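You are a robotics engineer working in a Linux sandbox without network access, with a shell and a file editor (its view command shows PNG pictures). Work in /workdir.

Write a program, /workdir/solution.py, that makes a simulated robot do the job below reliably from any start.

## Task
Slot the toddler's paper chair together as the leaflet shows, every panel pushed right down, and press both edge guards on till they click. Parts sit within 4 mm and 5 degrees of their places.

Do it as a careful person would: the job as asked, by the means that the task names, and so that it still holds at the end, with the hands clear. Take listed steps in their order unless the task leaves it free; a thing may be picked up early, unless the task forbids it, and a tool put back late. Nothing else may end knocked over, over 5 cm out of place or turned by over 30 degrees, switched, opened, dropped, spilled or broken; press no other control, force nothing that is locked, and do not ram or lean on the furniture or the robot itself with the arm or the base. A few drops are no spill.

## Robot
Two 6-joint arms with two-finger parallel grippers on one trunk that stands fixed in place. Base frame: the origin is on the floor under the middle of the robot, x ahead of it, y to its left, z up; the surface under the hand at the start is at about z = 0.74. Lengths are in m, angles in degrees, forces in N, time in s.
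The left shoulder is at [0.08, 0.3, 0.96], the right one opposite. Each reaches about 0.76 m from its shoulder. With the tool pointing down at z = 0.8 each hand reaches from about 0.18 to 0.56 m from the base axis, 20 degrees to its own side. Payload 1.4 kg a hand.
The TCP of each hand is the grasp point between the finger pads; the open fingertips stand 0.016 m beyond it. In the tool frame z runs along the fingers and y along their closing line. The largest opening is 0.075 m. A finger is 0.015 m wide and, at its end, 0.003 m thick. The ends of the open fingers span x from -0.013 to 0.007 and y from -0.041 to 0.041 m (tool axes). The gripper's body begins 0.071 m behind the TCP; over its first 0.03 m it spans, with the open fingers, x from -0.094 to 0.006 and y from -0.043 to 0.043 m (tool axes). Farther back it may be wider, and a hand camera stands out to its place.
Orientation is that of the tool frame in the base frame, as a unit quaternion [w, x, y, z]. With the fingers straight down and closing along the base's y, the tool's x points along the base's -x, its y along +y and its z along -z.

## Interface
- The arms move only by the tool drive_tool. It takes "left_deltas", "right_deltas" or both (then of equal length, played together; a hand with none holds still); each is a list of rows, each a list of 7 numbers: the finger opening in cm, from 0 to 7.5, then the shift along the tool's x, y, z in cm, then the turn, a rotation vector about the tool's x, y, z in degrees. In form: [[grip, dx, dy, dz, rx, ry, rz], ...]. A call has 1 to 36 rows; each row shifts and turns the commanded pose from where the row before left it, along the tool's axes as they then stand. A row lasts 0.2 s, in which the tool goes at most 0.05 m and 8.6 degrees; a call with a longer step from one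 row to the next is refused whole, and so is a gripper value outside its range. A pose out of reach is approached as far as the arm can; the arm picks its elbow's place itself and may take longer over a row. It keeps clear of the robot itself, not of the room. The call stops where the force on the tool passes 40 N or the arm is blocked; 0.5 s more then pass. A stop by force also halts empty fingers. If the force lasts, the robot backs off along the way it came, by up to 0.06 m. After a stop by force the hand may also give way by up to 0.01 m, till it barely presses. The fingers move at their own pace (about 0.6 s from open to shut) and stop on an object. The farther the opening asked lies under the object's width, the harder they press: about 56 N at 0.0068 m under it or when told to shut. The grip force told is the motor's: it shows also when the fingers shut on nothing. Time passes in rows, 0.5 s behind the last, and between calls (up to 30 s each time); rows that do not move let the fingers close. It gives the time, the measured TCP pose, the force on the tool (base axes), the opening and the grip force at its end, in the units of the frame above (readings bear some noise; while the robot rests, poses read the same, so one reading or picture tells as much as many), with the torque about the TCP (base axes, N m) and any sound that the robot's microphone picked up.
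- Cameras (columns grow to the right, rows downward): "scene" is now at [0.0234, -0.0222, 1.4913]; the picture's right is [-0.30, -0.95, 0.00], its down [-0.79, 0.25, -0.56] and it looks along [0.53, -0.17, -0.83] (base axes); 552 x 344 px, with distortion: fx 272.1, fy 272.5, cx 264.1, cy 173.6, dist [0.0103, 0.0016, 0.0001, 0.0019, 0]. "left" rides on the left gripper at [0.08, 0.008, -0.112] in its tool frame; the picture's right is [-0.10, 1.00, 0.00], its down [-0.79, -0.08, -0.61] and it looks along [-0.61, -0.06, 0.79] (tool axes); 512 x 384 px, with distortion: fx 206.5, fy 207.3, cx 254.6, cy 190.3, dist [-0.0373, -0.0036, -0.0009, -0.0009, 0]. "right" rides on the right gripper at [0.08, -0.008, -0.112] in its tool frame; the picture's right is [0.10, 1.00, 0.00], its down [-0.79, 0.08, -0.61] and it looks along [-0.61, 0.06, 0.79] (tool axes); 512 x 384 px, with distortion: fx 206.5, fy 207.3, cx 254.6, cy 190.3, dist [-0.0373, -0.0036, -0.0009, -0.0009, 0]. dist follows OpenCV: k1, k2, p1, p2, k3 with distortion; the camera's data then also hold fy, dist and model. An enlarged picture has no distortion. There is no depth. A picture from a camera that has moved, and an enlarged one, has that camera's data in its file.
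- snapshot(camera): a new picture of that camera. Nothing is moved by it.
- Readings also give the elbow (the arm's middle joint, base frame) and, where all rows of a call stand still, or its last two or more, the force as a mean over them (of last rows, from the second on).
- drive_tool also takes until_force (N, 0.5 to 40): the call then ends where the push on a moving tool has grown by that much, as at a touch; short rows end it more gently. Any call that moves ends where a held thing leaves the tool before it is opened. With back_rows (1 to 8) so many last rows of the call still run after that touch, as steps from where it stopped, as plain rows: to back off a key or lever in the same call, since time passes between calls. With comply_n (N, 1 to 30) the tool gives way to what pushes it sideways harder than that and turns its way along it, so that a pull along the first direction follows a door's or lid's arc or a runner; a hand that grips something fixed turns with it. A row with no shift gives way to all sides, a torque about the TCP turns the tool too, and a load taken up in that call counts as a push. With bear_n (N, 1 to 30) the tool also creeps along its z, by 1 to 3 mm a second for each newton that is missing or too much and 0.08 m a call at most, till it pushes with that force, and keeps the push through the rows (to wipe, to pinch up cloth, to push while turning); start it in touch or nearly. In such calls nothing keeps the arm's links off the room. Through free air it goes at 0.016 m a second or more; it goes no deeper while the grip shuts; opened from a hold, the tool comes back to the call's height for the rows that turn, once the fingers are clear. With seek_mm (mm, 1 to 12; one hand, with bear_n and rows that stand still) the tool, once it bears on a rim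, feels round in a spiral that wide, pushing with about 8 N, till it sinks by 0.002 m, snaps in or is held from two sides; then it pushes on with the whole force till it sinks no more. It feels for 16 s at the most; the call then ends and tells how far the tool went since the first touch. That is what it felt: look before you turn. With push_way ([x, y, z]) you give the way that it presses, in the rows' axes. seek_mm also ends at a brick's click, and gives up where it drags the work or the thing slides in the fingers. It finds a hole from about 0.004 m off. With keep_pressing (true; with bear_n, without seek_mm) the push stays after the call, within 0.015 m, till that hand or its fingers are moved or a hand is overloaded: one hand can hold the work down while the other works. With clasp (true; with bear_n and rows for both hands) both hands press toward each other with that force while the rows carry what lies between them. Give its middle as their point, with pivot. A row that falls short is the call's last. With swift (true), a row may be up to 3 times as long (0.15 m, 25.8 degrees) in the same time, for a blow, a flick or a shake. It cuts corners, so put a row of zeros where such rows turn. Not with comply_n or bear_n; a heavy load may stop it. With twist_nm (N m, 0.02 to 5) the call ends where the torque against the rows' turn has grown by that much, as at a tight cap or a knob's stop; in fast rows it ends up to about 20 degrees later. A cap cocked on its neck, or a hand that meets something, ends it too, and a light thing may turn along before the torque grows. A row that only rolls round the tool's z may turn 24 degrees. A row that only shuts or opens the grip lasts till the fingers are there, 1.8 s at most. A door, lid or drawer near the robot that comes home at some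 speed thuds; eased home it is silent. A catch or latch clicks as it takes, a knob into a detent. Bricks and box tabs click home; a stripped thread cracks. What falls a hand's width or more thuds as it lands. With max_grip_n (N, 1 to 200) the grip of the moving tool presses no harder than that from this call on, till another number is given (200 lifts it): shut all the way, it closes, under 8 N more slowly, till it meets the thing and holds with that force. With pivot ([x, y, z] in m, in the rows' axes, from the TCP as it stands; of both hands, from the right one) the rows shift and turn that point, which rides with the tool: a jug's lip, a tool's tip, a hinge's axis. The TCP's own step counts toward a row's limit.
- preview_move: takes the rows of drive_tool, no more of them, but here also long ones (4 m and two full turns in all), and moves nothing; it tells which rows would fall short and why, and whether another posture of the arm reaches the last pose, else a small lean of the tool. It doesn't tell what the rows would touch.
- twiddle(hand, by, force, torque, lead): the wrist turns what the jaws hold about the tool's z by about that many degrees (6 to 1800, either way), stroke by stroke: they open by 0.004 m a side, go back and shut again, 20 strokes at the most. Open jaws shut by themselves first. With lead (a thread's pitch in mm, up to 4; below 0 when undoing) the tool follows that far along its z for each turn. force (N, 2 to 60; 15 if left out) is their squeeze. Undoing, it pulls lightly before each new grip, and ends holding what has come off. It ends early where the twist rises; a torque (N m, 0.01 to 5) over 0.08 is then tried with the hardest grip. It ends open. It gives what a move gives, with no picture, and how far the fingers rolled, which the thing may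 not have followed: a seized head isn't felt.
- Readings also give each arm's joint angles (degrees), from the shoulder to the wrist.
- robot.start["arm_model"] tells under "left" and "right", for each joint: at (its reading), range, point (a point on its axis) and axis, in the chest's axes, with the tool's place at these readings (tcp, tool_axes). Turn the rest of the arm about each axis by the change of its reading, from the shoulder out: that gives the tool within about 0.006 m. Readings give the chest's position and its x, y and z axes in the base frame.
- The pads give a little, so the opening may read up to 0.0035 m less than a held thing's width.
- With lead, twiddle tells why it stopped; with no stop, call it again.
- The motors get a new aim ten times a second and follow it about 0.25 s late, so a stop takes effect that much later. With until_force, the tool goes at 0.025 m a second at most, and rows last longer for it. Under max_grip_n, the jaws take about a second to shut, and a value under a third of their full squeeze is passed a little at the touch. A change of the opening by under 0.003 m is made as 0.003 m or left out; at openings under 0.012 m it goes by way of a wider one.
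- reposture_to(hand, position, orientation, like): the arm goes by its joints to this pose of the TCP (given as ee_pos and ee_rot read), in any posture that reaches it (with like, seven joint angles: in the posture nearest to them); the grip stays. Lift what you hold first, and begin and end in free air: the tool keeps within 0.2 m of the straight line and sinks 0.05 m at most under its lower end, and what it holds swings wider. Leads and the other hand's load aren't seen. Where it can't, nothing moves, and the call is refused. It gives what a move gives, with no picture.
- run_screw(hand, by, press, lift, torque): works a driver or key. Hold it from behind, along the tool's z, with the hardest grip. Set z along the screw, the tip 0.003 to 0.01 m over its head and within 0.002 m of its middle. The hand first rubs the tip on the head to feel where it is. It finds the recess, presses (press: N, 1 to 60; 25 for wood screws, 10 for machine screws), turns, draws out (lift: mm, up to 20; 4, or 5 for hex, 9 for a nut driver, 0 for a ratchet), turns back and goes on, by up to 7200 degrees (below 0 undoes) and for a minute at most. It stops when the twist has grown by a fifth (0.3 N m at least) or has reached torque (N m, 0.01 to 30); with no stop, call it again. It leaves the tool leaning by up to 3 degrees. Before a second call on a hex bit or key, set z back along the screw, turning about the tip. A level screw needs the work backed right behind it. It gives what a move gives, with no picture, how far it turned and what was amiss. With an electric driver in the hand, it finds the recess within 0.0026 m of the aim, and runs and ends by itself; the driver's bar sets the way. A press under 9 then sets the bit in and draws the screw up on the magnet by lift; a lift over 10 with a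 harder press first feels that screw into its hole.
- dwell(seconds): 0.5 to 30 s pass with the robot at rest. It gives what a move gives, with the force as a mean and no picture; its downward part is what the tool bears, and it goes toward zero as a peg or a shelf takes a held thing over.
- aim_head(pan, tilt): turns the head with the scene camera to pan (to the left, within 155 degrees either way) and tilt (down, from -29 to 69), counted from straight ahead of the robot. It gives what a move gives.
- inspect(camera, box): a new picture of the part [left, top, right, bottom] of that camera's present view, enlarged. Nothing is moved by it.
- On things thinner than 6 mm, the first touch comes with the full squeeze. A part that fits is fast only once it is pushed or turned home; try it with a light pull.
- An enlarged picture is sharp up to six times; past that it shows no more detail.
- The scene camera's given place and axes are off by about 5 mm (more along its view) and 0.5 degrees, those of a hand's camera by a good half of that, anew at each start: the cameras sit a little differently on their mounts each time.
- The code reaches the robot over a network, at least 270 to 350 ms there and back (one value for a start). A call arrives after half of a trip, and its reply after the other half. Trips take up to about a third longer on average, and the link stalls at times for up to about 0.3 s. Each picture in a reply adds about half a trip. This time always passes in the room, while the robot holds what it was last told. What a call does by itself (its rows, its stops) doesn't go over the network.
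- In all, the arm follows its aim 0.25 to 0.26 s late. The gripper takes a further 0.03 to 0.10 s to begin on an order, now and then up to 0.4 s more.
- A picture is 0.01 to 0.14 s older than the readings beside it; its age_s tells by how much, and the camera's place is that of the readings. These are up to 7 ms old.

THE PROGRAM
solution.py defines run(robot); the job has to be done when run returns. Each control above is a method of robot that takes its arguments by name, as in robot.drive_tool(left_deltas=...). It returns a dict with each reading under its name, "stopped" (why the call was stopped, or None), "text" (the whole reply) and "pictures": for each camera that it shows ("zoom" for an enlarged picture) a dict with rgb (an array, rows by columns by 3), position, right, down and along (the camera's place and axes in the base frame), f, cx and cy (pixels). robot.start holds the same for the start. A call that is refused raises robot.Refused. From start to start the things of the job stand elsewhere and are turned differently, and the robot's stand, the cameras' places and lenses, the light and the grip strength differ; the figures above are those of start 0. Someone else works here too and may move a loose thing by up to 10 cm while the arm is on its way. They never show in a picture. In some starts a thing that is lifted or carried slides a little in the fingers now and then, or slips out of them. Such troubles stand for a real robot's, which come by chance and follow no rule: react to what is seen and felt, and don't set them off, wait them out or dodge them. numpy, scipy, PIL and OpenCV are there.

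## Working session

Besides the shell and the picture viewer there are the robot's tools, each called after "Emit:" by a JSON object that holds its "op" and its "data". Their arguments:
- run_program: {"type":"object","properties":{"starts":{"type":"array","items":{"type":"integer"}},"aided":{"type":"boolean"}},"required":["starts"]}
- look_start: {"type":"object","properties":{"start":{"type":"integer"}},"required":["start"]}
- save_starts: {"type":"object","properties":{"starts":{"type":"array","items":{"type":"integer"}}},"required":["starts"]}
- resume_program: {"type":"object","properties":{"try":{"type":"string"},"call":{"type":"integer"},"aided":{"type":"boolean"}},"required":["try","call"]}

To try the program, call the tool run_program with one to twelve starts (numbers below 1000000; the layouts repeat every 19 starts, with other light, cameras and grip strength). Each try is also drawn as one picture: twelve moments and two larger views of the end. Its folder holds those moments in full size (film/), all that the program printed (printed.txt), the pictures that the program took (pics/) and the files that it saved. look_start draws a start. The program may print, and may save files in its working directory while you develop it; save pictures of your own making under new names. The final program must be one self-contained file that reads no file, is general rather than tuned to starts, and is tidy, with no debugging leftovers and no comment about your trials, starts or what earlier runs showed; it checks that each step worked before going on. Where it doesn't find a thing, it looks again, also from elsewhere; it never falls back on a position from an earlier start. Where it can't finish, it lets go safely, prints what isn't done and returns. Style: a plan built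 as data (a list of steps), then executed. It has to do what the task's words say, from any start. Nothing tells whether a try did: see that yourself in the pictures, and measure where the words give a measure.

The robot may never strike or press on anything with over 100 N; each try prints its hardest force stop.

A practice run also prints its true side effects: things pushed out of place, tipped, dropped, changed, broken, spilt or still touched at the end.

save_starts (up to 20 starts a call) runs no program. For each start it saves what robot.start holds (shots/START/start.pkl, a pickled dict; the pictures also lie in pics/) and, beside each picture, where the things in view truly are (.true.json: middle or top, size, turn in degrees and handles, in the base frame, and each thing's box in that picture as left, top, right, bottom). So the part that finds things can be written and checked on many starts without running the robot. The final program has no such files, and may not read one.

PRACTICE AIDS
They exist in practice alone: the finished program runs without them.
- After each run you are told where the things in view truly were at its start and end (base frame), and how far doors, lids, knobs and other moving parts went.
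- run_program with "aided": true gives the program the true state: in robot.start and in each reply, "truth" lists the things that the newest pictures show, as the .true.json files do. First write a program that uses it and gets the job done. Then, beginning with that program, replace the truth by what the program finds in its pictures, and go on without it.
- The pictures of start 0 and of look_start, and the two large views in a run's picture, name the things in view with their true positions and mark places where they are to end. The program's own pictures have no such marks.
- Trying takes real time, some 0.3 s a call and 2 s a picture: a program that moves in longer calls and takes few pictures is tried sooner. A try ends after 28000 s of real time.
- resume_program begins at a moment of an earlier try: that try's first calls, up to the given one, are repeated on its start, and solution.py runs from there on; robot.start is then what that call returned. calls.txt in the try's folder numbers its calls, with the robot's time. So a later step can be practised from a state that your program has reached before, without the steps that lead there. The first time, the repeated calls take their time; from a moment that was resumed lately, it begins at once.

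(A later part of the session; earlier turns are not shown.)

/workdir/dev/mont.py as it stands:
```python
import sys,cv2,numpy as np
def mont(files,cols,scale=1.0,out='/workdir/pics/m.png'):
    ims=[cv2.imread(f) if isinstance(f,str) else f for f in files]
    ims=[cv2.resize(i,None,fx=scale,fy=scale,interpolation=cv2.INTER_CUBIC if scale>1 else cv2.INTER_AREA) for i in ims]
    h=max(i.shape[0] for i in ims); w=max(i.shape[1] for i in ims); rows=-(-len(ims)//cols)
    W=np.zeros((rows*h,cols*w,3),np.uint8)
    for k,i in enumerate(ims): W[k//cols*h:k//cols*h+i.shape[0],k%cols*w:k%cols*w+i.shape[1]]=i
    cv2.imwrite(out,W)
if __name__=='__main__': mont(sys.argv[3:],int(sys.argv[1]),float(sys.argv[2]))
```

```bash
cd /workdir/runs/019_start36; wc notes.txt; grep -v "lowered\|watch \|guesses\|measured" notes.txt | cut -c1-210 | sed -n 1,200p | awk 'length>0' | head -230
```

```text
  502  6433 33551 notes.txt
   #### 0 frame
   channel [ 0.394 -0.276  0.774] 0.96/160 0.82/40
   channel [ 0.403 -0.204  0.774] 0.96/158 0.85/40
   channel [ 0.377 -0.42   0.774] 0.92/164 0.82/40
   channel [ 0.385 -0.347  0.775] 0.96/160 0.82/40
   frame 8.6 [-30.   0.   0.  -0.  -0.  -8.]
obs 12 l hand 0.5 1.9 1.2 -3.4 -0.4 0.7 | hold  | all 0.83/527 0.89/938 part 0.00/0 0.00/0 | fr 0.1 0.2 0
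obs 15 l hand 2.7 0.7 0.1 0.3 -0.2 0.2 | hold  | all 0.77/960 0.86/1539 part 0.75/372 0.85/481 | fr 0.1 -0.0 
obs 18 l hand -0.2 -0.2 -0.1 0.0 -0.0 -0.0 | hold  | all 0.78/899 0.86/1441 part 0.75/336 0.85/467 | fr -0.0 0.0 
obs 23 l hand -1.2 0.3 0.1 -0.2 -0.1 -0.2 | hold  | all 0.74/655 0.87/1305 part 0.66/235 0.84/457 | fr 0.0 -0.1 
   channel [ 0.394 -0.276  0.774] 0.96/160 0.82/40
   channel [ 0.403 -0.204  0.774] 0.96/158 0.88/40
   channel [ 0.377 -0.42   0.774] 0.92/164 0.80/40
   channel [ 0.385 -0.347  0.775] 0.95/160 0.80/40
   dragged [ 7.  2.  0.  0. -0.  1.]
   frame 10.0 False
== checkpoint 0 call 36 clock 61.3 21:54:49
   #### 1 rear bar
   grip left 11 -30 25 0
obs 39 l hand -0.7 0.4 -0.3 0.3 0.1 -0.1 | hold  | all 0.73/1010 0.83/770 part 0.82/92 0.85/181 | fr -0.0 -0.2
obs 42 l hand 0.2 -0.0 0.2 0.0 -0.1 0.0 | hold  | all 0.72/892 0.84/664 part 0.77/100 0.91/150 | fr 0.1 0.1 0
   TEST DROP ('rear bar', 'lift', 1, 3) 4
rear bar: the rear bar slipped out of the left hand
   channel [ 0.394 -0.276  0.775] 0.96/160 0.82/40
   channel [ 0.403 -0.204  0.774] 0.95/158 0.85/40
   channel [ 0.376 -0.42   0.774] 0.93/164 0.85/40
   channel [ 0.385 -0.347  0.775] 0.96/160 0.85/40
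   glimpsed rear bar 76 [0.376 0.271 0.793]
obs 60 l hand -1.6 4.5 -0.0 0.0 0.2 -0.2 | hold  | all 0.81/714 0.83/963 part 0.00/0 0.00/0 | fr -0.1 -0.1
   fallen rear bar 85 0.84/306 [0.376 0.271 0.794] 2 [-0. -0.  1.]
   grip left 11 -16 25 0
obs 64 l hand 0.5 0.1 0.1 0.0 -0.0 0.0 | hold  | all 0.71/923 0.82/737 part 0.82/91 0.86/167 | fr 0.1 -0.0 
obs 71 l hand -0.1 -0.9 -0.1 0.1 -0.0 0.1 | hold  | all 0.72/867 0.83/708 part 0.76/95 0.89/160 | fr 0.1 0.0 0
obs 76 l hand -0.2 0.1 0.5 -0.1 -0.1 -0.1 | hold  | all 0.72/598 0.82/563 part 0.75/113 0.91/117 | fr 0.1 0.0 -
obs 80 l hand 0.2 0.6 -0.3 -0.0 0.0 -0.1 | hold 0.6 0.4 -1.0 -0.2 0.6 -0.1 | all 0.74/917 0.85/568 part 0.73/45 0.92/121 | fr 0.1 0.1 0
obs 83 l hand 1.3 4.4 1.2 -0.1 0.3 -0.2 | hold -0.5 -0.3 1.8 -0.3 -0.4 -0.0 | all 0.84/453 0.88/670 part 0.55/40 0.94/139 | fr -0.1 -0.1
obs 88 l hand -2.1 -1.0 0.5 0.1 0.2 0.3 | hold -1.5 -0.1 -0.7 -0.3 0.4 0.1 | all 0.79/365 0.88/665 part 0.65/34 0.95/148 | fr -0.1 0.0 
obs 101 l hand 0.9 -0.2 -1.1 -0.4 0.1 -0.3 | hold  | all 0.81/322 0.83/780 part 0.00/0 0.00/0 | fr 1.4 -0.0 
   seated 0.84 [ 0.7  0.   0.9  0.3 -0.   0. ]
== checkpoint 1 call 101 clock 166.1 22:00:29
   #### 2 front bar
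   grip left 12 -16 10 0
obs 104 l hand 0.4 -1.6 -1.2 0.4 -0.1 0.2 | hold  | all 0.74/951 0.83/782 part 0.72/80 0.90/175 | fr -0.1 -0.1
obs 108 l hand -0.4 -0.2 -0.1 -0.0 -0.0 -0.0 | hold  | all 0.74/883 0.82/741 part 0.72/108 0.89/154 | fr 0.0 0.0 0
obs 114 l hand 0.4 0.4 0.1 0.0 -0.1 -0.0 | hold 1.5 1.0 -0.5 0.0 0.2 -0.1 | all 0.74/1061 0.85/644 part 0.67/45 0.95/131 | fr -0.1 0.0 
obs 117 l hand 0.2 2.2 0.5 -0.1 0.2 -0.1 | hold -1.8 -0.2 1.5 -0.2 0.1 -0.1 | all 0.81/432 0.94/364 part 0.67/45 0.90/114 | fr -0.0 0.2 
obs 122 l hand -0.4 -0.4 0.2 0.1 0.1 0.1 | hold 0.1 0.0 -0.3 -0.2 0.1 0.0 | all 0.82/378 0.93/365 part 0.58/45 0.93/121 | fr -0.1 0.0 
obs 134 l hand 0.9 1.2 -0.2 -0.3 0.2 -0.4 | hold  | all 0.73/401 0.83/540 part 0.00/0 0.00/0 | fr 1.9 -0.6 
   seated 0.81 [ 0.4 -0.2  0.8  0.3  0.1  0.1]
== checkpoint 2 call 134 clock 209.7 22:03:31
   #### 3 right rib
   grip left 11 -25 25 0
obs 137 l hand 1.5 -0.4 -0.4 -0.1 0.0 -0.1 | hold  | all 0.73/767 0.87/669 part 0.68/84 0.88/148 | fr -0.8 -0.2
obs 141 l hand -0.4 -0.5 0.0 0.0 0.0 -0.0 | hold  | all 0.73/723 0.87/595 part 0.60/96 0.88/137 | fr -0.1 -0.0
obs 147 l hand 0.6 -0.1 -0.2 -0.0 0.0 0.1 | hold 1.0 0.8 -0.8 -0.0 0.5 -0.2 | all 0.75/718 0.89/403 part 0.71/59 0.92/120 | fr -0.2 -0.1
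   TEST DROP ('right rib', 'carry', 1, 7) 13
right rib: the right rib slipped out of the left hand
   channel [ 0.394 -0.275  0.774] 0.96/160 0.85/40
   channel [ 0.403 -0.204  0.774] 0.94/158 0.82/40
   channel [ 0.377 -0.419  0.774] 0.92/164 0.82/40
   channel [ 0.385 -0.347  0.775] 0.97/160 0.88/40
   glimpsed right rib 81 [0.384 0.09  0.898]
obs 163 l hand 1.3 -2.5 1.5 0.1 -0.6 -0.0 | hold  | all 0.77/1057 0.84/726 part 0.00/0 0.00/0 | fr -0.0 -0.1
   fallen right rib 165 0.87/309 [0.385 0.09  0.898] 2 [-0.    1.    0.01]
obs 167 r hand 0.9 0.4 5.3 1.4 0.1 -1.6 | hold  | all 0.85/555 0.83/1319 part 0.00/0 0.00/0 | fr 0.1 0.1 -
   meeting left 0 30 [ 0.38 -0.12  1.12] first [-94.  13. -31.] [ 0.   -0.97  0.26] 29 17.2 second [-25.   0.  21.] [ 0.71  0.   -0.71] True 32
obs 171 l hand 0.5 2.3 0.8 -0.1 -0.1 0.2 | hold  | all 0.79/898 0.89/432 part 0.91/145 0.95/118 | fr 0.1 0.0 -
obs 176 l hand 0.3 0.5 0.1 -0.0 0.0 0.1 | hold  | all 0.77/834 0.88/391 part 0.91/139 0.96/89 | fr 0.1 -0.0 
obs 184 l hand -0.1 0.8 -0.2 0.0 -0.1 0.3 | hold  | all 0.76/666 0.88/250 part 0.90/103 1.00/9 | fr -0.2 0.0 
obs 188 l hand 0.0 -1.2 0.5 -0.1 -0.1 0.1 | hold -0.0 0.5 -0.4 0.0 0.1 -0.0 | all 0.75/612 0.81/262 part 0.71/96 0.93/27 | fr -0.5 0.1 
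   meeting left 0 30 [ 0.38 -0.12  1.12] first [-93.  15. -32.] [ 0.01 -0.97  0.26] 29 17.2 second [-25.   0.  21.] [ 0.71  0.   -0.71] True 33
obs 191 l hand 0.0 0.0 0.0 0.0 0.0 0.0 | hold -4.2 -1.7 -0.8 -0.5 -2.0 -0.9 | all 0.00/0 0.86/292 part 0.85/98 0.76/145 | fr 0.5 -0.1 
obs 194 r hand 1.6 4.5 -3.0 0.1 0.1 -0.2 | hold  | all 0.77/442 0.84/433 part 0.83/41 0.80/144 | fr 0.1 0.1 0
obs 197 r hand 0.2 1.0 0.4 -0.2 0.2 -0.1 | hold  | all 0.80/388 0.85/429 part 0.71/76 0.81/145 | fr -0.0 -0.1
obs 206 r hand 0.8 -2.0 2.3 0.3 -0.2 -0.2 | hold 0.8 3.7 0.3 0.0 -0.5 -0.2 | all 0.80/651 0.84/633 part 0.75/48 0.00/0 | fr -0.6 0.2 
obs 212 r hand 0.4 0.7 0.1 -0.2 0.0 -0.2 | hold -0.0 0.1 -0.1 0.0 0.0 0.0 | all 0.76/603 0.84/588 part 0.57/40 0.00/0 | fr 0.0 -0.0 
obs 222 r hand -0.4 -0.3 0.5 -0.0 -0.1 0.1 | hold  | all 0.75/562 0.83/524 part 0.00/0 0.00/0 | fr 0.8 -0.2 
   seated 0.91 [ 2.1 -0.7 -1.1  0.9 -0.1 -0.1]
== checkpoint 3 call 222 clock 360.0 22:11:39
   #### 4 middle rib
   grip left 12 -25 15 0
obs 226 l hand 0.8 1.2 0.0 0.1 0.1 -0.2 | hold  | all 0.79/736 0.87/528 part 0.65/124 0.89/157 | fr -0.9 -0.7
obs 229 l hand -0.0 0.3 0.3 0.0 0.0 -0.0 | hold  | all 0.79/681 0.85/504 part 0.63/126 0.88/145 | fr 0.2 0.0 -
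obs 235 l hand 0.0 -0.3 0.0 -0.1 0.0 0.1 | hold 0.2 0.4 0.0 0.0 0.1 -0.1 | all 0.78/725 0.91/375 part 0.74/65 0.92/123 | fr -0.8 0.6 
obs 238 l hand -0.2 -0.7 0.1 -0.3 -0.0 -0.1 | hold 0.1 0.4 0.2 0.1 -0.1 0.0 | all 0.77/1191 0.85/763 part 0.62/66 0.38/8 | fr 1.5 0.2 -
obs 245 l hand -0.1 -0.1 0.2 -0.0 0.0 0.2 | hold 0.2 -0.3 -0.0 0.0 -0.0 -0.1 | all 0.78/1018 0.86/747 part 0.66/64 0.62/8 | fr -0.0 -0.0
obs 258 l hand -0.7 1.0 0.5 -0.1 -0.0 -0.1 | hold  | all 0.72/965 0.83/693 part 0.00/0 0.00/0 | fr -0.1 -0.1
   seated 0.64 [-0.  -0.3 -0.1 -0.   0.  -0. ]
== checkpoint 4 call 258 clock 407.5 22:14:37
   #### 5 left rib
   grip left 12 -25 10 0
obs 261 l hand 0.4 -0.6 0.3 0.2 0.0 0.1 | hold  | all 0.85/639 0.89/514 part 0.69/131 0.94/158 | fr -0.4 -0.9
obs 264 l hand 0.4 0.8 -0.3 0.1 -0.0 -0.1 | hold  | all 0.83/614 0.87/472 part 0.61/136 0.90/145 | fr 0.2 -0.3 
obs 269 l hand 0.1 0.5 0.2 -0.0 0.0 0.0 | hold 0.7 0.6 1.0 -0.0 -0.0 -0.1 | all 0.86/586 0.85/357 part 0.69/70 0.91/126 | fr -0.5 0.2 
obs 272 l hand 0.9 -1.2 -0.6 0.0 -0.1 0.1 | hold 0.0 0.0 0.0 0.0 0.0 0.0 | all 0.77/1278 0.81/1061 part 0.62/69 0.62/16 | fr 0.7 0.9 -
obs 277 l hand -0.1 0.1 -0.2 -0.0 -0.1 -0.0 | hold -0.1 0.1 0.1 0.0 0.1 0.0 | all 0.76/1177 0.80/1053 part 0.60/70 0.62/16 | fr 0.0 -0.0 
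obs 286 l hand 0.2 -0.0 0.5 -0.1 -0.0 -0.1 | hold  | all 0.74/1176 0.79/1029 part 0.00/0 0.00/0 | fr 0.3 0.0 -
   seated 0.64 [ 0.1  0.  -0.1  0.   0.1 -0. ]
== checkpoint 5 call 286 clock 445.3 22:17:20
   #### 6 channel
   grip right 12 0 10 0
obs 290 r hand 0.4 -1.5 -0.8 -0.8 -0.1 0.6 | hold  | all 0.81/481 0.80/937 part 1.00/54 0.92/116 | fr 0.3 -0.2 
obs 295 r hand -0.3 -0.3 0.5 0.1 -0.0 0.1 | hold  | all 0.84/392 0.80/865 part 1.00/56 0.90/99 | fr -0.0 0.1 
obs 298 r hand -0.2 0.5 -0.1 -0.1 0.0 0.1 | hold  | all 0.88/243 0.79/808 part 0.98/56 0.88/85 | fr -0.0 -0.0
obs 302 r hand 0.4 -0.9 0.1 -0.1 0.1 0.0 | hold 1.0 3.6 0.3 -0.3 0.4 -0.1 | all 0.76/432 0.78/775 part 0.87/45 0.93/86 | fr -0.0 0.0 
   TEST DROP ('channel', 'carry', 1, 8) 16
channel: the channel slipped out of the right hand
   channel [ 0.385 -0.347  0.774] 0.96/160 0.82/40
   channel [ 0.376 -0.418  0.774] 0.92/142 0.82/40
   channel [ 0.47  -0.198  0.776] 0.50/148 0.38/37
   channel [ 0.394 -0.275  0.774] 0.82/160 0.88/40
   channel [ 0.462 -0.193  0.775] 0.36/138 0.36/28
   channel [ 0.442 -0.217  0.776] 0.43/112 0.50/12
   channel [ 0.438 -0.194  0.775] 0.27/157 0.30/37
   channel [ 0.461 -0.185  0.775] 0.56/124 0.43/21
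   channel [ 0.446 -0.223  0.775] 0.34/141 0.21/19
   channel [ 0.386 -0.233  0.776] 0.42/141 0.50/34
   glimpsed channel 23 [ 0.468 -0.189  0.804]
obs 324 r hand 2.3 -0.4 1.2 -0.2 -0.4 0.4 | hold  | all 0.62/842 0.76/952 part 0.00/0 0.00/0 | fr -0.0 -0.3
   fallen channel 88 0.74/517 [ 0.464 -0.193  0.801] 22 [-0.21  0.35 -0.91]
   grip right 12 60 15 0
obs 328 r hand 0.6 0.2 0.1 -0.2 0.1 -0.0 | hold  | all 0.84/418 0.81/903 part 1.00/39 0.95/118 | fr -0.1 0.2 
obs 332 r hand 0.3 1.0 0.1 -0.0 -0.0 -0.1 | hold  | all 0.83/381 0.82/870 part 1.00/39 0.95/105 | fr -0.0 -0.0
obs 336 r hand -0.3 0.5 0.3 0.1 0.1 -0.0 | hold  | all 0.80/264 0.81/795 part 0.97/40 0.94/80 | fr -0.0 0.0 
obs 340 r hand 0.5 -0.4 -1.5 -0.3 0.0 0.2 | hold 1.3 4.3 0.5 -0.9 0.3 -1.0 | all 0.57/393 0.61/729 part 0.97/34 0.95/112 | fr -0.2 0.1 
obs 343 r hand 0.9 -3.1 2.2 -0.3 0.2 0.3 | hold -1.7 -1.7 1.3 0.3 0.2 0.1 | all 0.78/466 0.76/309 part 0.97/34 0.93/44 | fr 0.4 -0.2 
obs 350 r hand -1.4 1.0 0.7 0.0 0.1 -0.3 | hold -0.6 -0.2 -0.3 -0.2 -0.2 -0.1 | all 0.75/417 0.77/285 part 0.94/34 0.98/50 | fr 0.0 -0.1 
obs 362 r hand 0.8 -0.1 -0.7 0.1 0.1 0.1 | hold  | all 0.77/592 0.84/284 part 0.00/0 0.00/0 | fr 0.1 -0.1 
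   seated 1.0 [ 0.1  0.  -0.   0.  -0.1 -0. ]
== checkpoint 6 call 362 clock 565.7 22:27:45
   #### 7 channel
   grip right 12 0 20 0
obs 365 r hand -0.4 0.6 0.2 -0.4 -0.2 -0.1 | hold  | all 0.57/422 0.63/585 part 1.00/53 0.97/147 | fr -0.2 0.1 
obs 369 r hand 1.2 -0.3 -1.0 -0.2 0.1 0.3 | hold  | all 0.61/367 0.60/564 part 1.00/55 0.96/142 | fr -0.1 0.1 
obs 376 r hand -0.4 0.1 0.3 -0.0 -0.1 0.1 | hold  | all 0.73/189 0.58/515 part 0.98/57 0.95/116 | fr 0.0 -0.0 
obs 380 r hand 0.0 0.0 0.0 0.0 0.0 0.0 | hold 0.0 0.0 0.0 0.0 0.0 0.0 | all 0.48/363 0.41/378 part 0.94/49 0.91/126 | fr -0.1 0.1 
channel: the right hand's camera does not show what it should
   channel [ 0.376 -0.418  0.774] 0.96/164 0.88/40
   channel [ 0.432 -0.163  0.774] 0.62/119 0.46/37
obs 391 r hand -1.6 0.7 -0.5 -0.1 -0.1 -0.2 | hold -5.6 3.9 -4.8 -0.6 0.1 -0.3 | all 0.78/505 0.77/585 part 0.89/45 0.98/98 | fr -0.1 -0.1
obs 396 r hand 0.8 -0.9 -0.3 0.1 0.0 0.1 | hold 0.7 -0.9 -0.7 0.2 0.1 0.2 | all 0.78/458 0.78/595 part 0.96/47 0.98/96 | fr 0.0 0.0 -
obs 405 r hand 0.3 -0.4 0.3 0.0 0.1 0.1 | hold  | all 0.82/739 0.80/660 part 0.00/0 0.00/0 | fr 0.1 -0.2 
   seated 0.98 [-0.2 -0.  -0.   0.1 -0.1 -0.1]
== checkpoint 7 call 405 clock 625.8 22:32:31
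   #### 8 channel
   grip right 12 0 30 0
obs 408 r hand 0.1 1.1 0.5 -0.1 0.1 -0.1 | hold  | all 0.71/151 0.87/220 part 1.00/51 0.99/137 | fr -0.2 0.5 
obs 412 r hand -0.5 0.1 0.1 -0.0 -0.1 -0.0 | hold  | all 0.66/143 0.87/218 part 0.98/53 0.99/135 | fr -0.1 0.0 
obs 416 r hand -0.3 0.2 0.7 -0.1 -0.0 0.1 | hold  | all 0.68/136 0.84/199 part 0.98/57 0.97/116 | fr 0.1 -0.1 
obs 420 r hand 0.0 0.0 0.0 0.0 0.0 0.0 | hold 0.0 0.0 0.0 0.0 0.0 0.0 | all 0.49/113 0.58/33 part 0.88/49 0.99/119 | fr -0.1 0.2 
channel: the right hand's camera does not show what it should
   channel [ 0.432 -0.163  0.774] 0.58/98 0.41/37
   channel [ 0.429 -0.213  0.776] 0.42/159 0.12/40
   channel [ 0.429 -0.186  0.776] 0.33/129 0.40/40
   channel [ 0.612 -0.38   0.775] 0.18/158 0.23/40
   channel [ 0.501 -0.154  0.775] 0.42/77 0.41/22
   channel [ 0.432 -0.17   0.775] 0.28/99 0.18/34
   channel [ 0.326 -0.169  0.775] 0.40/114 0.30/33
   channel [ 0.363 -0.204  0.776] 0.34/151 0.20/40
   channel [ 0.583 -0.141  0.775] 0.51/71 0.22/18
   channel [ 0.502 -0.139  0.775] 0.55/56 0.29/17
   glimpsed channel 45 [ 0.45  -0.166  0.767]
obs 440 r hand 0.0 0.0 0.0 0.0 0.0 0.0 | hold 0.0 0.0 0.0 0.0 0.0 0.0 | all 0.31/461 0.55/616 part 0.17/48 0.21/42 | fr -0.9 -16.
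   fallen channel 22 0.58/95 [ 0.393 -0.129  0.923] 7 [-0.03 -0.25  0.97]
obs 445 r hand -1.1 0.4 0.9 0.1 0.6 -0.5 | hold -0.9 3.2 2.6 -0.4 3.7 -1.2 | all 0.60/420 0.69/589 part 0.85/47 0.96/96 | fr 0.2 -0.6 
obs 450 r hand -0.0 -0.3 0.2 0.0 -0.2 0.4 | hold 0.2 -0.4 -1.3 0.3 0.1 0.4 | all 0.65/341 0.70/568 part 0.88/49 0.99/90 | fr 0.0 -0.0 
obs 457 r hand 1.1 -0.3 -0.7 0.1 -0.3 0.2 | hold  | all 0.75/619 0.68/683 part 0.00/0 0.00/0 | fr 0.0 -0.0 
   seated 0.99 [ 0.2 -0.2  0.1  0.1  0.1 -0. ]
== checkpoint 8 call 457 clock 710.6 22:40:58
   #### 9 channel
   grip right 4 90 25 13
obs 460 r hand 0.0 0.0 0.0 0.0 0.0 0.0 | hold  | all 0.42/395 0.70/561 part 0.07/57 0.45/102 | fr -0.0 -0.3
channel: the right hand's camera does not show what it should
   channel [ 0.328 -0.179  0.775] 0.40/154 0.30/40
   channel [ 0.432 -0.166  0.775] 0.54/155 0.40/40
   channel [ 0.393 -0.179  0.776] 0.26/155 0.15/40
   channel [ 0.326 -0.188  0.776] 0.33/158 0.33/40
   channel [ 0.326 -0.172  0.776] 0.30/154 0.20/40
   channel [ 0.443 -0.183  0.776] 0.37/155 0.55/40
   channel [ 0.436 -0.053  0.776] 0.32/44 0.45/11
   channel [ 0.419 -0.161  0.775] 0.39/159 0.05/40
   channel [ 0.477 -0.161  0.774] 0.41/155 0.40/40
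   channel [ 0.348 -0.138  0.776] 0.26/99 0.09/34
   glimpsed channel 2 [ 0.447 -0.165  0.77 ]
   channel [ 0.328 -0.172  0.775] 0.38/154 0.30/40
   channel [ 0.325 -0.184  0.775] 0.30/159 0.28/40
   channel [ 0.448 -0.165  0.774] 0.50/155 0.45/40
   channel [ 0.421 -0.182  0.776] 0.32/157 0.38/40
   channel [ 0.424 -0.153  0.776] 0.39/148 0.42/40
   channel [ 0.343 -0.175  0.776] 0.30/122 0.03/34
   channel [ 0.439 -0.057  0.776] 0.38/47 0.58/12
   channel [ 0.323 -0.192  0.775] 0.24/144 0.17/36
   channel [ 0.432 -0.207  0.776] 0.26/155 0.17/40
   channel [ 0.481 -0.118  0.775] 0.18/87 0.20/35
   glimpsed channel -2 [ 0.438 -0.162  0.773]
   channel [ 0.424 -0.163  0.776] 0.39/157 0.33/40
   channel [ 0.345 -0.17   0.775] 0.34/154 0.20/40
   channel [ 0.417 -0.179  0.775] 0.35/155 0.40/40
   channel [ 0.361 -0.178  0.776] 0.32/158 0.17/40
   channel [ 0.419 -0.16   0.776] 0.36/159 0.00/40
```

```bash
cd /workdir/dev; cat x5.py; cat dv.py; cat t40.py; cat t22.py; cat t3.py
```

```text
_DROPS = {11: [('rear bar', 'carry', 1, 6), ('middle rib', 'carry', 1, 5), ('channel', 'carry', 2, 7), ('green slat', 'carry', 1, 6), ('guard', 'carry', 1, 5)],
          12: [('front bar', 'carry', 1, 5), ('left rib', 'carry', 1, 8), ('channel', 'carry', 4, 6), ('red slat', 'carry', 1, 7)],
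          17: [('rear bar', 'lift', 1, 3), ('right rib', 'carry', 1, 7), ('channel', 'carry', 1, 8), ('yellow slat', 'carry', 1, 5), ('red slat', 'right', 1, 3)],
          18: [('front bar', 'carry', 1, 8), ('middle rib', 'lift', 1, 3), ('channel', 'carry', 3, 5), ('green slat', 'carry', 1, 8), ('guard', 'carry', 2, 7)]}
_play0, _take0, _T0 = Hand.play, Hand.take, _tm.time()
_armed, _done = {}, set()
def _take(h, part, hold):
    fresh = h.load is not part
    _take0(h, part, hold)
    if not fresh: return
    _armed.pop(h.side, None)
    nth = 1 + sum(b.name == part.name and b.on is h.cell.frame for b in h.cell.things)
    for d in _DROPS.get(_DEV.get('layout'), ()):
        if d[0] == part.name and d[2] == nth and d not in _done and (d[1] != 'right' or h.side == 'right'):
            _armed[h.side] = d
def _play(h, postures, **o):
    d = _armed.get(h.side)
    if d and h.load and not o and np.ndim(postures) == 2 and _sys._getframe(1).f_code.co_name == ('straight' if d[1] == 'lift' else 'travel'):
        _done.add(_armed.pop(h.side)); r = min(d[3], len(postures) - 1); h.watching = None
        rows = h.rows(postures[:r]); h.opening = min(.075, h.width + .01); rows += h.rows(postures[r:r + 1]); rows += [[rows[-1][0], 0, 0, 0, 0, 0, 0]]
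        print('   TEST DROP', d, len(postures))
        h.cell.call('drive_tool', **{h.side + '_deltas': rows}); h.grip(0)
        postures = postures[r:]
    return _play0(h, postures, **o)
Hand.play, Hand.take = _play, _take
def run(robot):
    cell=_cell(robot); _DEV['layout']=_layout(robot); failed=[]
    try:
        if not _CK and not cell.beyond: cell.open_view()
        for k in range(getattr(cell,'next',0),len(PLAN)):
            print('   ####',k,PLAN[k].part)
            if _tm.time()-_T0>3.0*3600: print('out of time'); break
            if failed and (k==len(PLAN)-1 or 'rib' in PLAN[k].part and 'bar' in failed[0]): continue
            if not carry_out(cell,PLAN[k]):
                give_up(cell,PLAN[k:k+1]); failed.append(PLAN[k].part); _rel(cell)
                if len(failed)>2: break
            cell.next=k+1; _check(cell,str(k))
        else: print('done')
    except Exception: print(_tb.format_exc()[-500:])
    _rel(cell)
import glob,pickle,sys,time,json,os
import numpy as np,cv2
np.set_printoptions(precision=3,suppress=True,linewidth=170)
for f in sorted(glob.glob('/workdir/dev/src/[1-9]*.py')): exec(compile(open(f).read(),f,'exec'))
from mont import mont
def load(n): return pickle.load(open('/workdir/runs/'+n+'.pkl','rb'))
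def camT(p): return pose(Rotation.from_matrix(np.array([p['right'],p['down'],p['along']]).T).as_matrix(),p['position'])
def draw(view,bodies,others=(),s=2,gain=1.3,reach=3):
    im=cv2.resize(np.clip(view.rgb[...,::-1]*gain,0,255).astype('u1'),None,fx=s,fy=s,interpolation=cv2.INTER_CUBIC)
    for b in bodies:
        i=seen_edges(view,b,[*bodies,*others])
        if not len(i): continue
        _,_,off,w=edge_offsets(view,b,i,reach)
        A=view.project(apply(b.T,(b.shape.middle-.6*b.shape.half)[i])); B=view.project(apply(b.T,(b.shape.middle+.6*b.shape.half)[i]))
        for a,c,o,k in zip(A,B,off,w):
            cv2.line(im,tuple((((a+.5)*s-.5)*16).astype(int).tolist()),tuple((((c+.5)*s-.5)*16).astype(int).tolist()),(0,255,0) if abs(o)<1.1 and k>.25 else (0,0,255),1,cv2.LINE_AA,4)
    return im
def tpose(t,dyaw=0,z=None):
    c=list(t['centre']); c[2]=c[2] if z is None else z
    return pose([0,0,(t['yaw']+dyaw)*DEG],c)

exec(compile(open('/workdir/dev/devwrap.py').read(),'devwrap','exec'))
Cell.observe=_observe0
loads=_loads; tw=_tw
def obs(run,n):
    """cell, hand, views, (args, kwargs) as they were before that fit"""
    return _loads(open('/workdir/runs/%s/obs%03d.pkl'%(run,n),'rb').read())
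def refit(run,n):
    cell,hand,views,(a,k)=obs(run,n); it=iter(views); cell.hand_view=cell.head_view=lambda *a,**k:next(it)
    T0=hand.where()
    try: cell.observe(hand,*a,**k)
    except Trouble as t: print(t)
    print(run,n,tw(twist(T0,hand.where())),[np.round(agreement([v],[b for b in cell.things if b.on is not hand],cell.things),2) for v in views])
    return cell,hand,views
def logs(run):
    f=open('/workdir/runs/%s/log.pkl'%run,'rb'); o=[]
    while True:
        try: o.append(pickle.load(f))
        except EOFError: return o
"""truth changes: t40.py run a b key"""
from dv import *
run=sys.argv[1]; a,b=map(int,sys.argv[2:4]); key=sys.argv[4]; last=[]
for n,name,k,r,cmd in logs(run):
    if n>b: break
    s=[(t['centre'],t['yaw'],t['tilt']) for t in r.get('truth') or [] if key in t['name']]
    new=[x for x in s if not any(np.abs(np.subtract(x[0],y[0])).max()<.0025 and abs(x[2]-y[2])<3 for y in last)]
    if n>=a and new: print(n,name[:6],[(x[0],len(y)) for x,y in k.items() if 'deltas' in x],r.get('clock'),new,r.get('heard') or '')
    last=[y for y in last if not any(np.abs(np.subtract(x[0],y[0])).max()<.0025 for x in new)]+new
from dv import *
run=sys.argv[1]; a,b=map(int,sys.argv[2:4]); side=sys.argv[4] if len(sys.argv)>4 else 'right'
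for n,name,k,r,cmd in logs(run):
    if a<=n<=b:
        print(n,name,{x:(len(y) if 'deltas' in x else y) for x,y in k.items()},'grip',k.get(side+'_deltas',[[None]])[-1][0],'t',r.get('clock'),np.array(r.get(side+'_ee_pos',[0])),'F',r.get(side+'_contact_force'),'op',r.get(side+'_opening'),r.get(side+'_gripper_force'),r.get('stopped'))
        if r.get('truth') and len(sys.argv)>5:
            for t in r['truth']:
                if sys.argv[5] in t['name']: print('      ',t['name'],t['centre'],t.get('yaw'),t.get('tilt'))
from dv import *
ims=[]
for a in sys.argv[2:]:
    r,n=a.split(':'); t0=time.process_time(); cell,hand,views=refit(r,int(n)); print(round(time.process_time()-t0,1))
    ims+=[draw(v,cell.things,s=float(sys.argv[1])) for v in views]
mont(ims,2 if float(sys.argv[1])>1.1 else 4)
```

```bash
cd /workdir/runs/019_start36; awk '/#### 9 channel/{f=1} f' notes.txt | grep -v "lowered\|watch \|guesses\|measured\|^   channel \[" | cut -c1-190 | sed -n 1,120p
```

```text
   #### 9 channel
   grip right 4 90 25 13
obs 460 r hand 0.0 0.0 0.0 0.0 0.0 0.0 | hold  | all 0.42/395 0.70/561 part 0.07/57 0.45/102 | fr -0.0 -0.3
channel: the right hand's camera does not show what it should
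   glimpsed channel 2 [ 0.447 -0.165  0.77 ]
   glimpsed channel -2 [ 0.438 -0.162  0.773]
   glimpsed channel 2 [ 0.438 -0.16   0.774]
channel: the channel is not found
   glimpsed channel 10 [ 0.448 -0.167  0.767]
obs 526 r hand 0.5 -3.8 -0.6 0.3 0.5 -0.3 | hold  | all 0.59/364 0.75/529 part 0.00/0 0.00/0 | fr -0.2 -0.3
   fallen channel 29 0.65/463 [ 0.448 -0.166  0.773] 7 [-0.03  0.14 -0.99]
   meeting right 90 165 [0.3  0.   1.06] first [ 28.   0. -21.] [0.26 0.   0.97] 48 5.7 second [ 0.  0. 29.] [-0.5   0.   -0.87] True 33
obs 530 r hand -2.2 -3.0 1.3 0.2 -0.2 0.2 | hold  | all 0.63/270 0.76/521 part 0.75/138 0.69/188 | fr 0.9 25.3 
obs 537 r hand -1.5 -3.9 -0.9 0.3 -0.2 0.2 | hold  | all 0.63/231 0.78/479 part 0.75/139 0.78/160 | fr 0.9 10.5 
obs 544 r hand 0.0 0.0 0.0 0.0 0.0 0.0 | hold  | all 0.28/225 0.63/433 part 0.32/152 0.81/155 | fr 2.1 24.7 
channel: the frame is not where it was
   glimpsed channel 60 [ 0.451 -0.167  0.769]
obs 565 r hand 0.6 0.1 -0.1 0.1 0.1 0.0 | hold  | all 0.63/465 0.80/524 part 0.00/0 0.00/0 | fr 0.2 -0.5 
   fallen channel 59 0.73/456 [ 0.449 -0.166  0.773] 7 [-0.03  0.14 -0.99]
   meeting right 90 180 [0.34 0.06 1.06] first [-30.   0. -21.] [0. 0. 1.] 48 4.4 second [30.  0. 29.] [-0.5   0.   -0.87] True 38
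obs 569 r hand -0.8 2.7 0.9 -0.2 -0.2 -0.0 | hold  | all 0.60/329 0.78/395 part 0.69/201 0.74/139 | fr -0.1 0.0 
obs 573 r hand 0.0 1.5 -0.9 0.1 -0.1 -0.3 | hold  | all 0.62/275 0.81/383 part 0.69/188 0.80/127 | fr 0.1 -0.1 
obs 579 r hand 0.6 1.3 0.7 -0.0 0.1 0.0 | hold  | all 0.75/161 0.80/367 part 0.76/125 0.76/111 | fr 0.0 0.0 -
obs 583 r hand -0.3 -1.2 1.0 -0.1 0.1 0.1 | hold 0.9 3.9 1.0 1.1 1.3 0.8 | all 0.54/160 0.80/231 part 0.79/112 0.81/112 | fr -0.2 0.1 
   meeting right 90 180 [0.34 0.06 1.06] first [-30.  -4. -18.] [-0.01  0.02  1.  ] 48 4.4 second [30.  0. 29.] [-0.5   0.   -0.87] True 35
obs 586 r hand 0.2 2.1 2.0 -0.6 -0.3 -0.3 | hold -1.9 -1.4 0.3 0.1 -1.3 0.4 | all 0.85/521 0.85/807 part 0.68/117 0.86/223 | fr -0.1 0.2 
obs 589 l hand 1.3 3.8 0.5 -0.1 0.5 0.3 | hold  | all 0.78/478 0.83/803 part 0.98/56 0.86/220 | fr 0.1 -0.0 
obs 593 l hand 0.4 0.6 -0.0 -0.2 0.0 0.0 | hold  | all 0.80/439 0.85/687 part 0.97/60 0.89/219 | fr 0.0 -0.0 
obs 602 l hand 0.1 2.4 1.8 -0.1 -0.3 -0.2 | hold -1.5 -0.3 3.9 -0.3 -0.3 -0.0 | all 0.83/167 0.86/679 part 0.62/47 0.98/121 | fr -0.1 -0.1
obs 606 l hand 0.7 1.2 -0.2 0.1 0.1 0.0 | hold 0.5 0.9 -0.8 0.2 0.3 0.1 | all 0.85/197 0.83/627 part 0.50/54 0.98/122 | fr -0.1 0.0 
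obs 614 l hand 0.5 0.5 0.1 0.1 -0.0 -0.2 | hold  | all 0.85/338 0.86/694 part 0.00/0 0.00/0 | fr 0.1 -0.1 
   seated 0.97 [ 0.3 -0.1  0.2  0.1 -0.1  0. ]
== checkpoint 9 call 614 clock 958.0 22:59:19
   #### 10 green slat
   edge grip 11.1
   meeting left 0 -60 [0.34 0.12 1.  ] first [-45.   0.  12.] [ 0.57  0.   -0.82] 6 2.5 second [30. -4.  0.] [ 0.    1.   -0.09] True 38
obs 617 l hand 0.7 -2.1 -0.0 -0.0 -0.0 -0.1 | hold  | all 0.82/752 0.86/622 part 0.88/58 0.93/80 | fr -0.5 -0.2
obs 621 l hand -0.0 -0.5 0.5 0.1 -0.1 -0.1 | hold  | all 0.85/630 0.86/600 part 0.83/66 0.93/71 | fr -0.1 0.0 
obs 629 l hand 0.3 -0.1 -0.5 -0.1 -0.0 0.0 | hold 0.0 -0.1 0.4 -0.1 -1.3 -0.1 | all 0.85/631 0.86/465 part 0.88/40 0.85/92 | fr 0.3 0.0 0
   meeting left 0 -60 [0.34 0.12 1.  ] first [-45.  -0.  14.] [ 0.59  0.   -0.8 ] 6 2.5 second [30. -4.  0.] [ 0.    1.   -0.09] True 40
obs 632 l hand 0.0 1.3 2.1 -0.2 0.2 -0.0 | hold -0.2 1.2 1.2 -0.1 -0.0 -0.2 | all 0.79/410 0.91/217 part 0.80/40 0.86/93 | fr 0.0 0.0 -
obs 635 r hand 1.4 -3.1 3.0 0.2 -0.8 -1.6 | hold  | all 0.78/339 0.89/256 part 0.94/52 0.88/93 | fr -0.1 -0.2
obs 639 r hand 0.2 -0.4 -0.5 -0.1 0.3 -0.0 | hold  | all 0.87/291 0.89/238 part 0.96/50 0.87/87 | fr -0.0 0.1 
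obs 648 l hand -0.3 -1.7 0.3 -0.4 -0.2 -0.1 | hold  | all 0.80/906 0.85/849 part 0.47/32 0.88/83 | fr 0.1 0.4 0
obs 654 l hand 0.2 -0.1 0.1 -0.1 -0.0 -0.0 | hold  | all 0.78/927 0.83/806 part 0.68/119 0.81/86 | fr 0.1 0.0 0
obs 665 l hand -0.5 -0.3 1.0 0.1 0.0 0.0 | hold  | all 0.71/769 0.83/710 part 0.45/147 0.66/86 | fr 0.2 -0.1 
obs 674 l hand 0.2 0.2 -0.3 -0.1 0.0 0.0 | hold  | all 0.79/705 0.85/663 part 0.80/150 0.92/85 | fr -0.0 -0.2
   over notches [-1.1 -0.4 18.9 -0.3 -0.1  0.2]
   drawn [-13.   -1.8  -3.5] 5
obs 680 l hand -0.7 0.1 0.6 0.0 0.0 0.1 | hold  | all 0.74/796 0.85/636 part 0.60/174 0.89/103 | fr -0.1 0.1 
   seated 0.85 [-0.3 -0.8  1.5 -0.5  0.4 -0. ]
== checkpoint 10 call 680 clock 1046.5 23:06:59
   #### 11 yellow slat
   edge grip 12.0
   meeting left 0 -45 [0.34 0.12 1.  ] first [-45.   0.  12.] [ 0.5   0.   -0.87] 6 2.3 second [30. -4.  0.] [ 0.    1.   -0.09] True 32
obs 684 l hand -0.4 -0.6 -0.1 0.0 -0.0 0.0 | hold  | all 0.83/697 0.80/608 part 0.83/92 0.72/116 | fr -0.2 -0.3
obs 687 l hand -0.1 0.1 -0.1 -0.0 0.0 -0.1 | hold  | all 0.83/639 0.81/571 part 0.82/93 0.73/105 | fr 0.0 -0.0 
obs 693 l hand -0.4 0.2 0.0 -0.1 0.0 -0.0 | hold -0.2 0.9 0.8 -0.0 -0.2 -0.1 | all 0.81/644 0.89/434 part 0.87/38 0.79/102 | fr -0.1 0.1 
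   meeting left 0 -60 [0.34 0.12 1.  ] first [-44.   1.  11.] [ 0.5   0.   -0.86] 6 2.3 second [30. -4.  0.] [ 0.    1.   -0.09] True 31
   TEST DROP ('yellow slat', 'carry', 1, 5) 17
call 694 drive_tool ['heard: thud']
yellow slat: the yellow slat slipped out of the left hand
   glimpsed yellow slat 0 None
   glimpsed yellow slat 0 None
   glimpsed yellow slat 0 None
yellow slat: the yellow slat is not found
   glimpsed yellow slat 0 None
   glimpsed yellow slat 0 None
   glimpsed yellow slat 0 None
yellow slat: the yellow slat is not found
   glimpsed yellow slat 0 None
   glimpsed yellow slat 0 None
   glimpsed yellow slat 0 None
yellow slat: the yellow slat is not found
   glimpsed yellow slat 0 None
   glimpsed yellow slat 0 None
   glimpsed yellow slat 0 None
yellow slat: the yellow slat is not found
Not done: yellow slat
TRUE in place 9 worst 1.5 ; off: ['hannel [-10 -61 133] 0 0', ' guard [-88 291  15] -16 90', ' guard [-121  236   15] 15 90']
== checkpoint 11 call 758 clock 1159.1 23:15:11
   #### 12 red slat
   edge grip 12.0
   meeting left 0 -45 [0.34 0.12 0.97] first [-90.   0.  12.] [ 0.42  0.   -0.91] 6 3.2 second [ 0. -4.  0.] [ 0.    1.   -0.09] True 35
obs 761 l hand 1.3 -1.3 -1.3 0.1 0.1 -0.1 | hold  | all 0.76/640 0.82/542 part 0.89/76 0.72/97 | fr -0.6 -0.5
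obs 765 l hand -0.4 -0.2 0.4 0.1 -0.0 0.1 | hold  | all 0.77/610 0.82/537 part 0.80/93 0.72/92 | fr -0.3 -0.2
obs 770 l hand 0.1 -0.4 -0.4 -0.0 0.0 -0.0 | hold 0.1 1.0 0.8 0.1 -0.2 -0.1 | all 0.74/623 0.86/598 part 0.65/34 0.85/89 | fr 0.4 0.4 0
   meeting left 0 -45 [0.34 0.12 0.97] first [-89.   1.  11.] [ 0.43 -0.   -0.9 ] 6 3.2 second [ 0. -4.  0.] [ 0.    1.   -0.09] True 35
obs 773 l hand -1.2 0.3 0.3 -0.2 0.0 -0.2 | hold -0.3 -0.2 1.6 -0.0 0.1 -0.1 | all 0.76/728 0.89/421 part 0.76/34 0.91/88 | fr 0.2 0.1 -
obs 776 r hand -1.9 -1.1 0.2 0.1 -0.1 -0.2 | hold  | all 0.84/422 0.88/360 part 0.97/58 0.90/88 | fr 0.0 0.2 -
obs 781 r hand 0.1 -0.1 0.2 0.0 0.1 -0.1 | hold  | all 0.84/368 0.87/335 part 0.98/59 0.87/84 | fr -0.0 0.1 
   TEST DROP ('red slat', 'right', 1, 3) 8
red slat: the red slat slipped out of the right hand
   glimpsed yellow slat 0 None
   glimpsed red slat 63 [0.437 0.188 0.905]
obs 801 l hand -1.6 0.5 -0.2 0.0 0.0 -0.0 | hold  | all 0.75/746 0.93/384 part 0.00/0 0.00/0 | fr -0.5 -0.7
   fallen red slat 127 0.96/179 [0.438 0.188 0.903] -78 [-0.01  1.   -0.01]
   glimpsed yellow slat 0 None
   glimpsed red slat 66 [0.436 0.188 0.907]
obs 811 l hand -1.3 -0.2 0.5 0.2 -0.0 -0.1 | hold  | all 0.73/596 0.84/373 part 0.00/0 0.00/0 | fr -0.2 -0.3
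   fallen red slat 122 0.97/175 [0.438 0.188 0.903] -77 [-0.01  1.   -0.02]
   glimpsed yellow slat 0 None
   glimpsed red slat 65 [0.431 0.189 0.912]
obs 821 l hand 0.0 -1.0 -0.5 0.0 0.1 -0.1 | hold  | all 0.68/716 0.72/393 part 0.00/0 0.00/0 | fr -0.8 -1.0
   fallen red slat 110 0.92/180 [0.436 0.189 0.904] 103 [ 0.01 -1.   -0.02]
   edge grip 12.0
   meeting left 0 165 [0.46 0.   1.06] first [ 96. -11.   0.] [-0.5   0.87  0.  ] 52 13.9 second [0. 4. 0.] [-0.   -1.   -0.09] True 40
obs 825 l hand 4.7 2.1 -3.5 0.7 0.4 -0.0 | hold  | all 0.81/634 0.82/458 part 0.91/46 0.91/119 | fr -0.2 0.9 
obs 828 l hand 0.7 -0.1 -0.4 0.0 -0.0 0.0 | hold  | all 0.79/536 0.82/453 part 0.91/44 0.95/115 | fr -0.1 0.2 
obs 831 l hand -0.1 -0.0 -0.5 -0.0 -0.2 -0.2 | hold  | all 0.81/298 0.86/398 part 0.91/46 0.96/101 | fr -0.1 -0.1
obs 835 l hand -0.2 -0.5 1.1 -0.3 -0.3 -0.1 | hold -0.0 2.2 1.8 0.3 0.0 -0.5 | all 0.80/309 0.78/327 part 0.90/40 0.98/90 | fr -0.1 0.1 
   meeting left 0 165 [0.46 0.   1.06] first [ 96. -11.   2.] [-0.49  0.87 -0.01] 52 13.9 second [0. 4. 0.] [-0.   -1.   -0.09] True 40
obs 839 l hand 0.0 0.0 0.0 0.0 0.0 0.0 | hold 0.0 0.0 0.0 0.0 0.0 0.0 | all 0.10/92 0.30/189 part 0.41/41 0.20/106 | fr 0.4 -0.1 
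red slat: the frame is not where it was
   glimpsed yellow slat 45 [0.368 0.302 0.794]
obs 850 l hand 6.1 1.1 -8.5 0.2 -1.0 0.1 | hold -0.9 0.0 -1.7 2.4 4.0 2.3 | all 0.80/531 0.79/665 part 0.93/42 0.91/112 | fr 0.0 4.5 0
   fallen yellow slat 53 0.60/206 [0.367 0.301 0.796] 11 [-0.    0.02  1.  ]
   edge grip 12.0
   meeting left 0 165 [0.46 0.   1.06] first [ 98. -12.   2.] [-0.55  0.83 -0.05] 52 13.9 second [0. 4. 0.] [-0.   -1.   -0.09] True 40
obs 854 l hand 0.9 4.1 0.7 0.0 0.5 1.4 | hold -0.8 -2.2 -2.7 -3.1 3.2 -1.8 | all 0.91/89 0.82/415 part 0.88/42 0.85/110 | fr -0.7 -6.5
```

```bash
cd /workdir/dev; python3 t40.py 019_start36 300 600 channel | cut -c1-260; echo; python3 t40.py 019_start36 300 900 frame | cut -c1-200
```

```text
300 drive_ [('r', 4)] 470.5 [([0.404, -0.203, 0.871], -7.0, 1)] 
303 drive_ [('r', 10)] 476.7 [([0.48, -0.216, 0.811], 31.0, 156)] 
304 drive_ [('r', 1)] 479.5 [([0.477, -0.209, 0.808], 29.0, 156)] 
305 drive_ [('r', 3)] 482.0 [([0.474, -0.204, 0.807], 27.0, 156)] 
306 drive_ [('r', 17)] 486.6 [([0.47, -0.196, 0.804], 24.0, 157)] 
308 snapsh [] None [([0.469, -0.193, 0.803], 23.0, 157)] 
338 drive_ [('r', 4)] 537.5 [([0.451, -0.164, 0.774], 7.0, 172), ([0.393, -0.276, 0.87], -8.0, 0)] 
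341 drive_ [('r', 16)] 545.3 [([0.31, 0.003, 0.963], 98.0, 0)] 
344 drive_ [('r', 2)] 548.5 [([0.317, 0.008, 0.936], 99.0, 1)] 
345 drive_ [('r', 1)] 549.6 [([0.316, 0.006, 0.933], 99.0, 1)] 
352 drive_ [('r', 1)] 556.5 [([0.32, 0.003, 0.936], 99.0, 0)] 
355 drive_ [('r', 1)] 559.8 [([0.319, 0.005, 0.926], 99.0, 1)] 
356 drive_ [('r', 1)] 560.9 [([0.319, 0.006, 0.91], 99.0, 0)] 
357 drive_ [('r', 1)] 561.9 [([0.319, 0.005, 0.901], 99.0, 1)] 
358 drive_ [('r', 1)] 563.0 [([0.318, 0.006, 0.892], 99.0, 1)] 
359 drive_ [('r', 1)] 564.3 [([0.318, 0.006, 0.874], 99.0, 0)] 
377 drive_ [('r', 1)] 589.2 [([0.389, -0.349, 0.776], -7.0, 0)] 
378 drive_ [('r', 4)] 590.9 [([0.385, -0.348, 0.873], -7.0, 0)] 
381 drive_ [('r', 3)] 596.2 [([0.382, -0.347, 0.931], -8.0, 1)] 
382 drive_ [('r', 9)] 598.9 [([0.204, -0.597, 0.981], -64.0, 6)] 
389 drive_ [('r', 22)] 611.0 [([0.359, 0.009, 0.949], 98.0, 1)] 
392 drive_ [('r', 1)] 613.8 [([0.365, 0.013, 0.933], 99.0, 1)] 
393 drive_ [('r', 1)] 614.8 [([0.367, 0.014, 0.936], 99.0, 0)] 
397 drive_ [('r', 1)] 618.6 [([0.366, 0.013, 0.926], 99.0, 1)] 
399 drive_ [('r', 1)] 620.7 [([0.366, 0.013, 0.905], 99.0, 0)] 
400 drive_ [('r', 1)] 622.0 [([0.368, 0.015, 0.902], 99.0, 0)] 
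401 drive_ [('r', 1)] 623.0 [([0.367, 0.013, 0.892], 99.0, 0)] 
402 drive_ [('r', 1)] 624.3 [([0.367, 0.013, 0.874], 99.0, 0)] 
417 drive_ [('r', 1)] 644.8 [([0.381, -0.42, 0.776], -7.0, 0)] 
418 drive_ [('r', 4)] 646.4 [([0.378, -0.419, 0.873], -7.0, 1)] 
421 drive_ [('r', 3)] 651.5 [([0.378, -0.419, 0.928], -7.0, 1)] 
422 drive_ [('r', 9)] 654.2 [([0.198, -0.595, 0.985], -63.0, 16)] 
438 drive_ [('r', 24)] 677.0 [([0.307, 0.037, 0.873], 104.0, 0), ([0.355, 0.049, 0.873], 104.0, 0), ([0.515, -0.185, 0.929], 102.0, 43)] 
442 drive_ [('r', 25)] 685.6 [([0.201, -0.598, 0.986], -64.0, 14)] 
443 drive_ [('r', 23)] 696.2 [([0.409, 0.002, 0.959], 103.0, 3)] 
446 drive_ [('r', 2)] 700.1 [([0.42, 0.002, 0.936], 104.0, 1)] 
447 drive_ [('r', 1)] 701.1 [([0.418, 0.003, 0.932], 105.0, 0)] 
451 drive_ [('r', 1)] 705.8 [([0.419, 0.003, 0.926], 104.0, 0)] 
452 drive_ [('r', 1)] 706.9 [([0.418, 0.003, 0.904], 105.0, 0)] 
453 drive_ [('r', 1)] 708.0 [([0.419, 0.004, 0.892], 105.0, 1)] 
454 drive_ [('r', 1)] 709.2 [([0.418, 0.004, 0.873], 104.0, 0)] 
528 drive_ [('r', 15)] 811.9 [([0.301, 0.061, 0.874], 104.0, 0), ([0.349, 0.074, 0.874], 104.0, 0), ([0.412, 0.029, 0.875], 104.0, 2)] 
531 drive_ [('r', 2)] 815.6 [([0.299, 0.072, 0.874], 104.0, 0), ([0.347, 0.084, 0.874], 104.0, 0), ([0.411, 0.037, 0.882], 104.0, 8)] 
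540 drive_ [('r', 1)] 825.7 [([0.302, 0.1, 0.873], 101.0, 0), ([0.35, 0.109, 0.873], 101.0, 0), ([0.411, 0.062, 0.874], 101.0, 0)] 
541 drive_ [('r', 1)] 826.8 [([0.297, 0.111, 0.874], 99.0, 0), ([0.346, 0.118, 0.874], 99.0, 0), ([0.404, 0.067, 0.873], 99.0, 0)] 
580 drive_ [('r', 1)] 895.7 [([0.452, -0.167, 0.775], 8.0, 173)] 
581 drive_ [('r', 4)] 897.3 [([0.452, -0.167, 0.868], 8.0, 173)] 
584 drive_ [('r', 26)] 909.0 [([0.343, 0.064, 1.057], 179.0, 91)] 
600 drive_ [('l', 20)] 945.3 [([0.437, 0.135, 0.961], 100.0, 0)] 

438 drive_ [('r', 24)] 677.0 [([0.411, 0.065, 0.912], -75.0, 0)] 
528 drive_ [('r', 15)] 811.9 [([0.406, 0.089, 0.912], -76.0, 0)] 
531 drive_ [('r', 2)] 815.6 [([0.404, 0.1, 0.912], -76.0, 0)] 
540 drive_ [('r', 1)] 825.7 [([0.408, 0.121, 0.912], -79.0, 0)] 
541 drive_ [('r', 1)] 826.8 [([0.404, 0.128, 0.912], -81.0, 0)] 
836 drive_ [('l', 36)] 1353.7 [([0.492, 0.091, 0.912], -52.0, 0)] 
```

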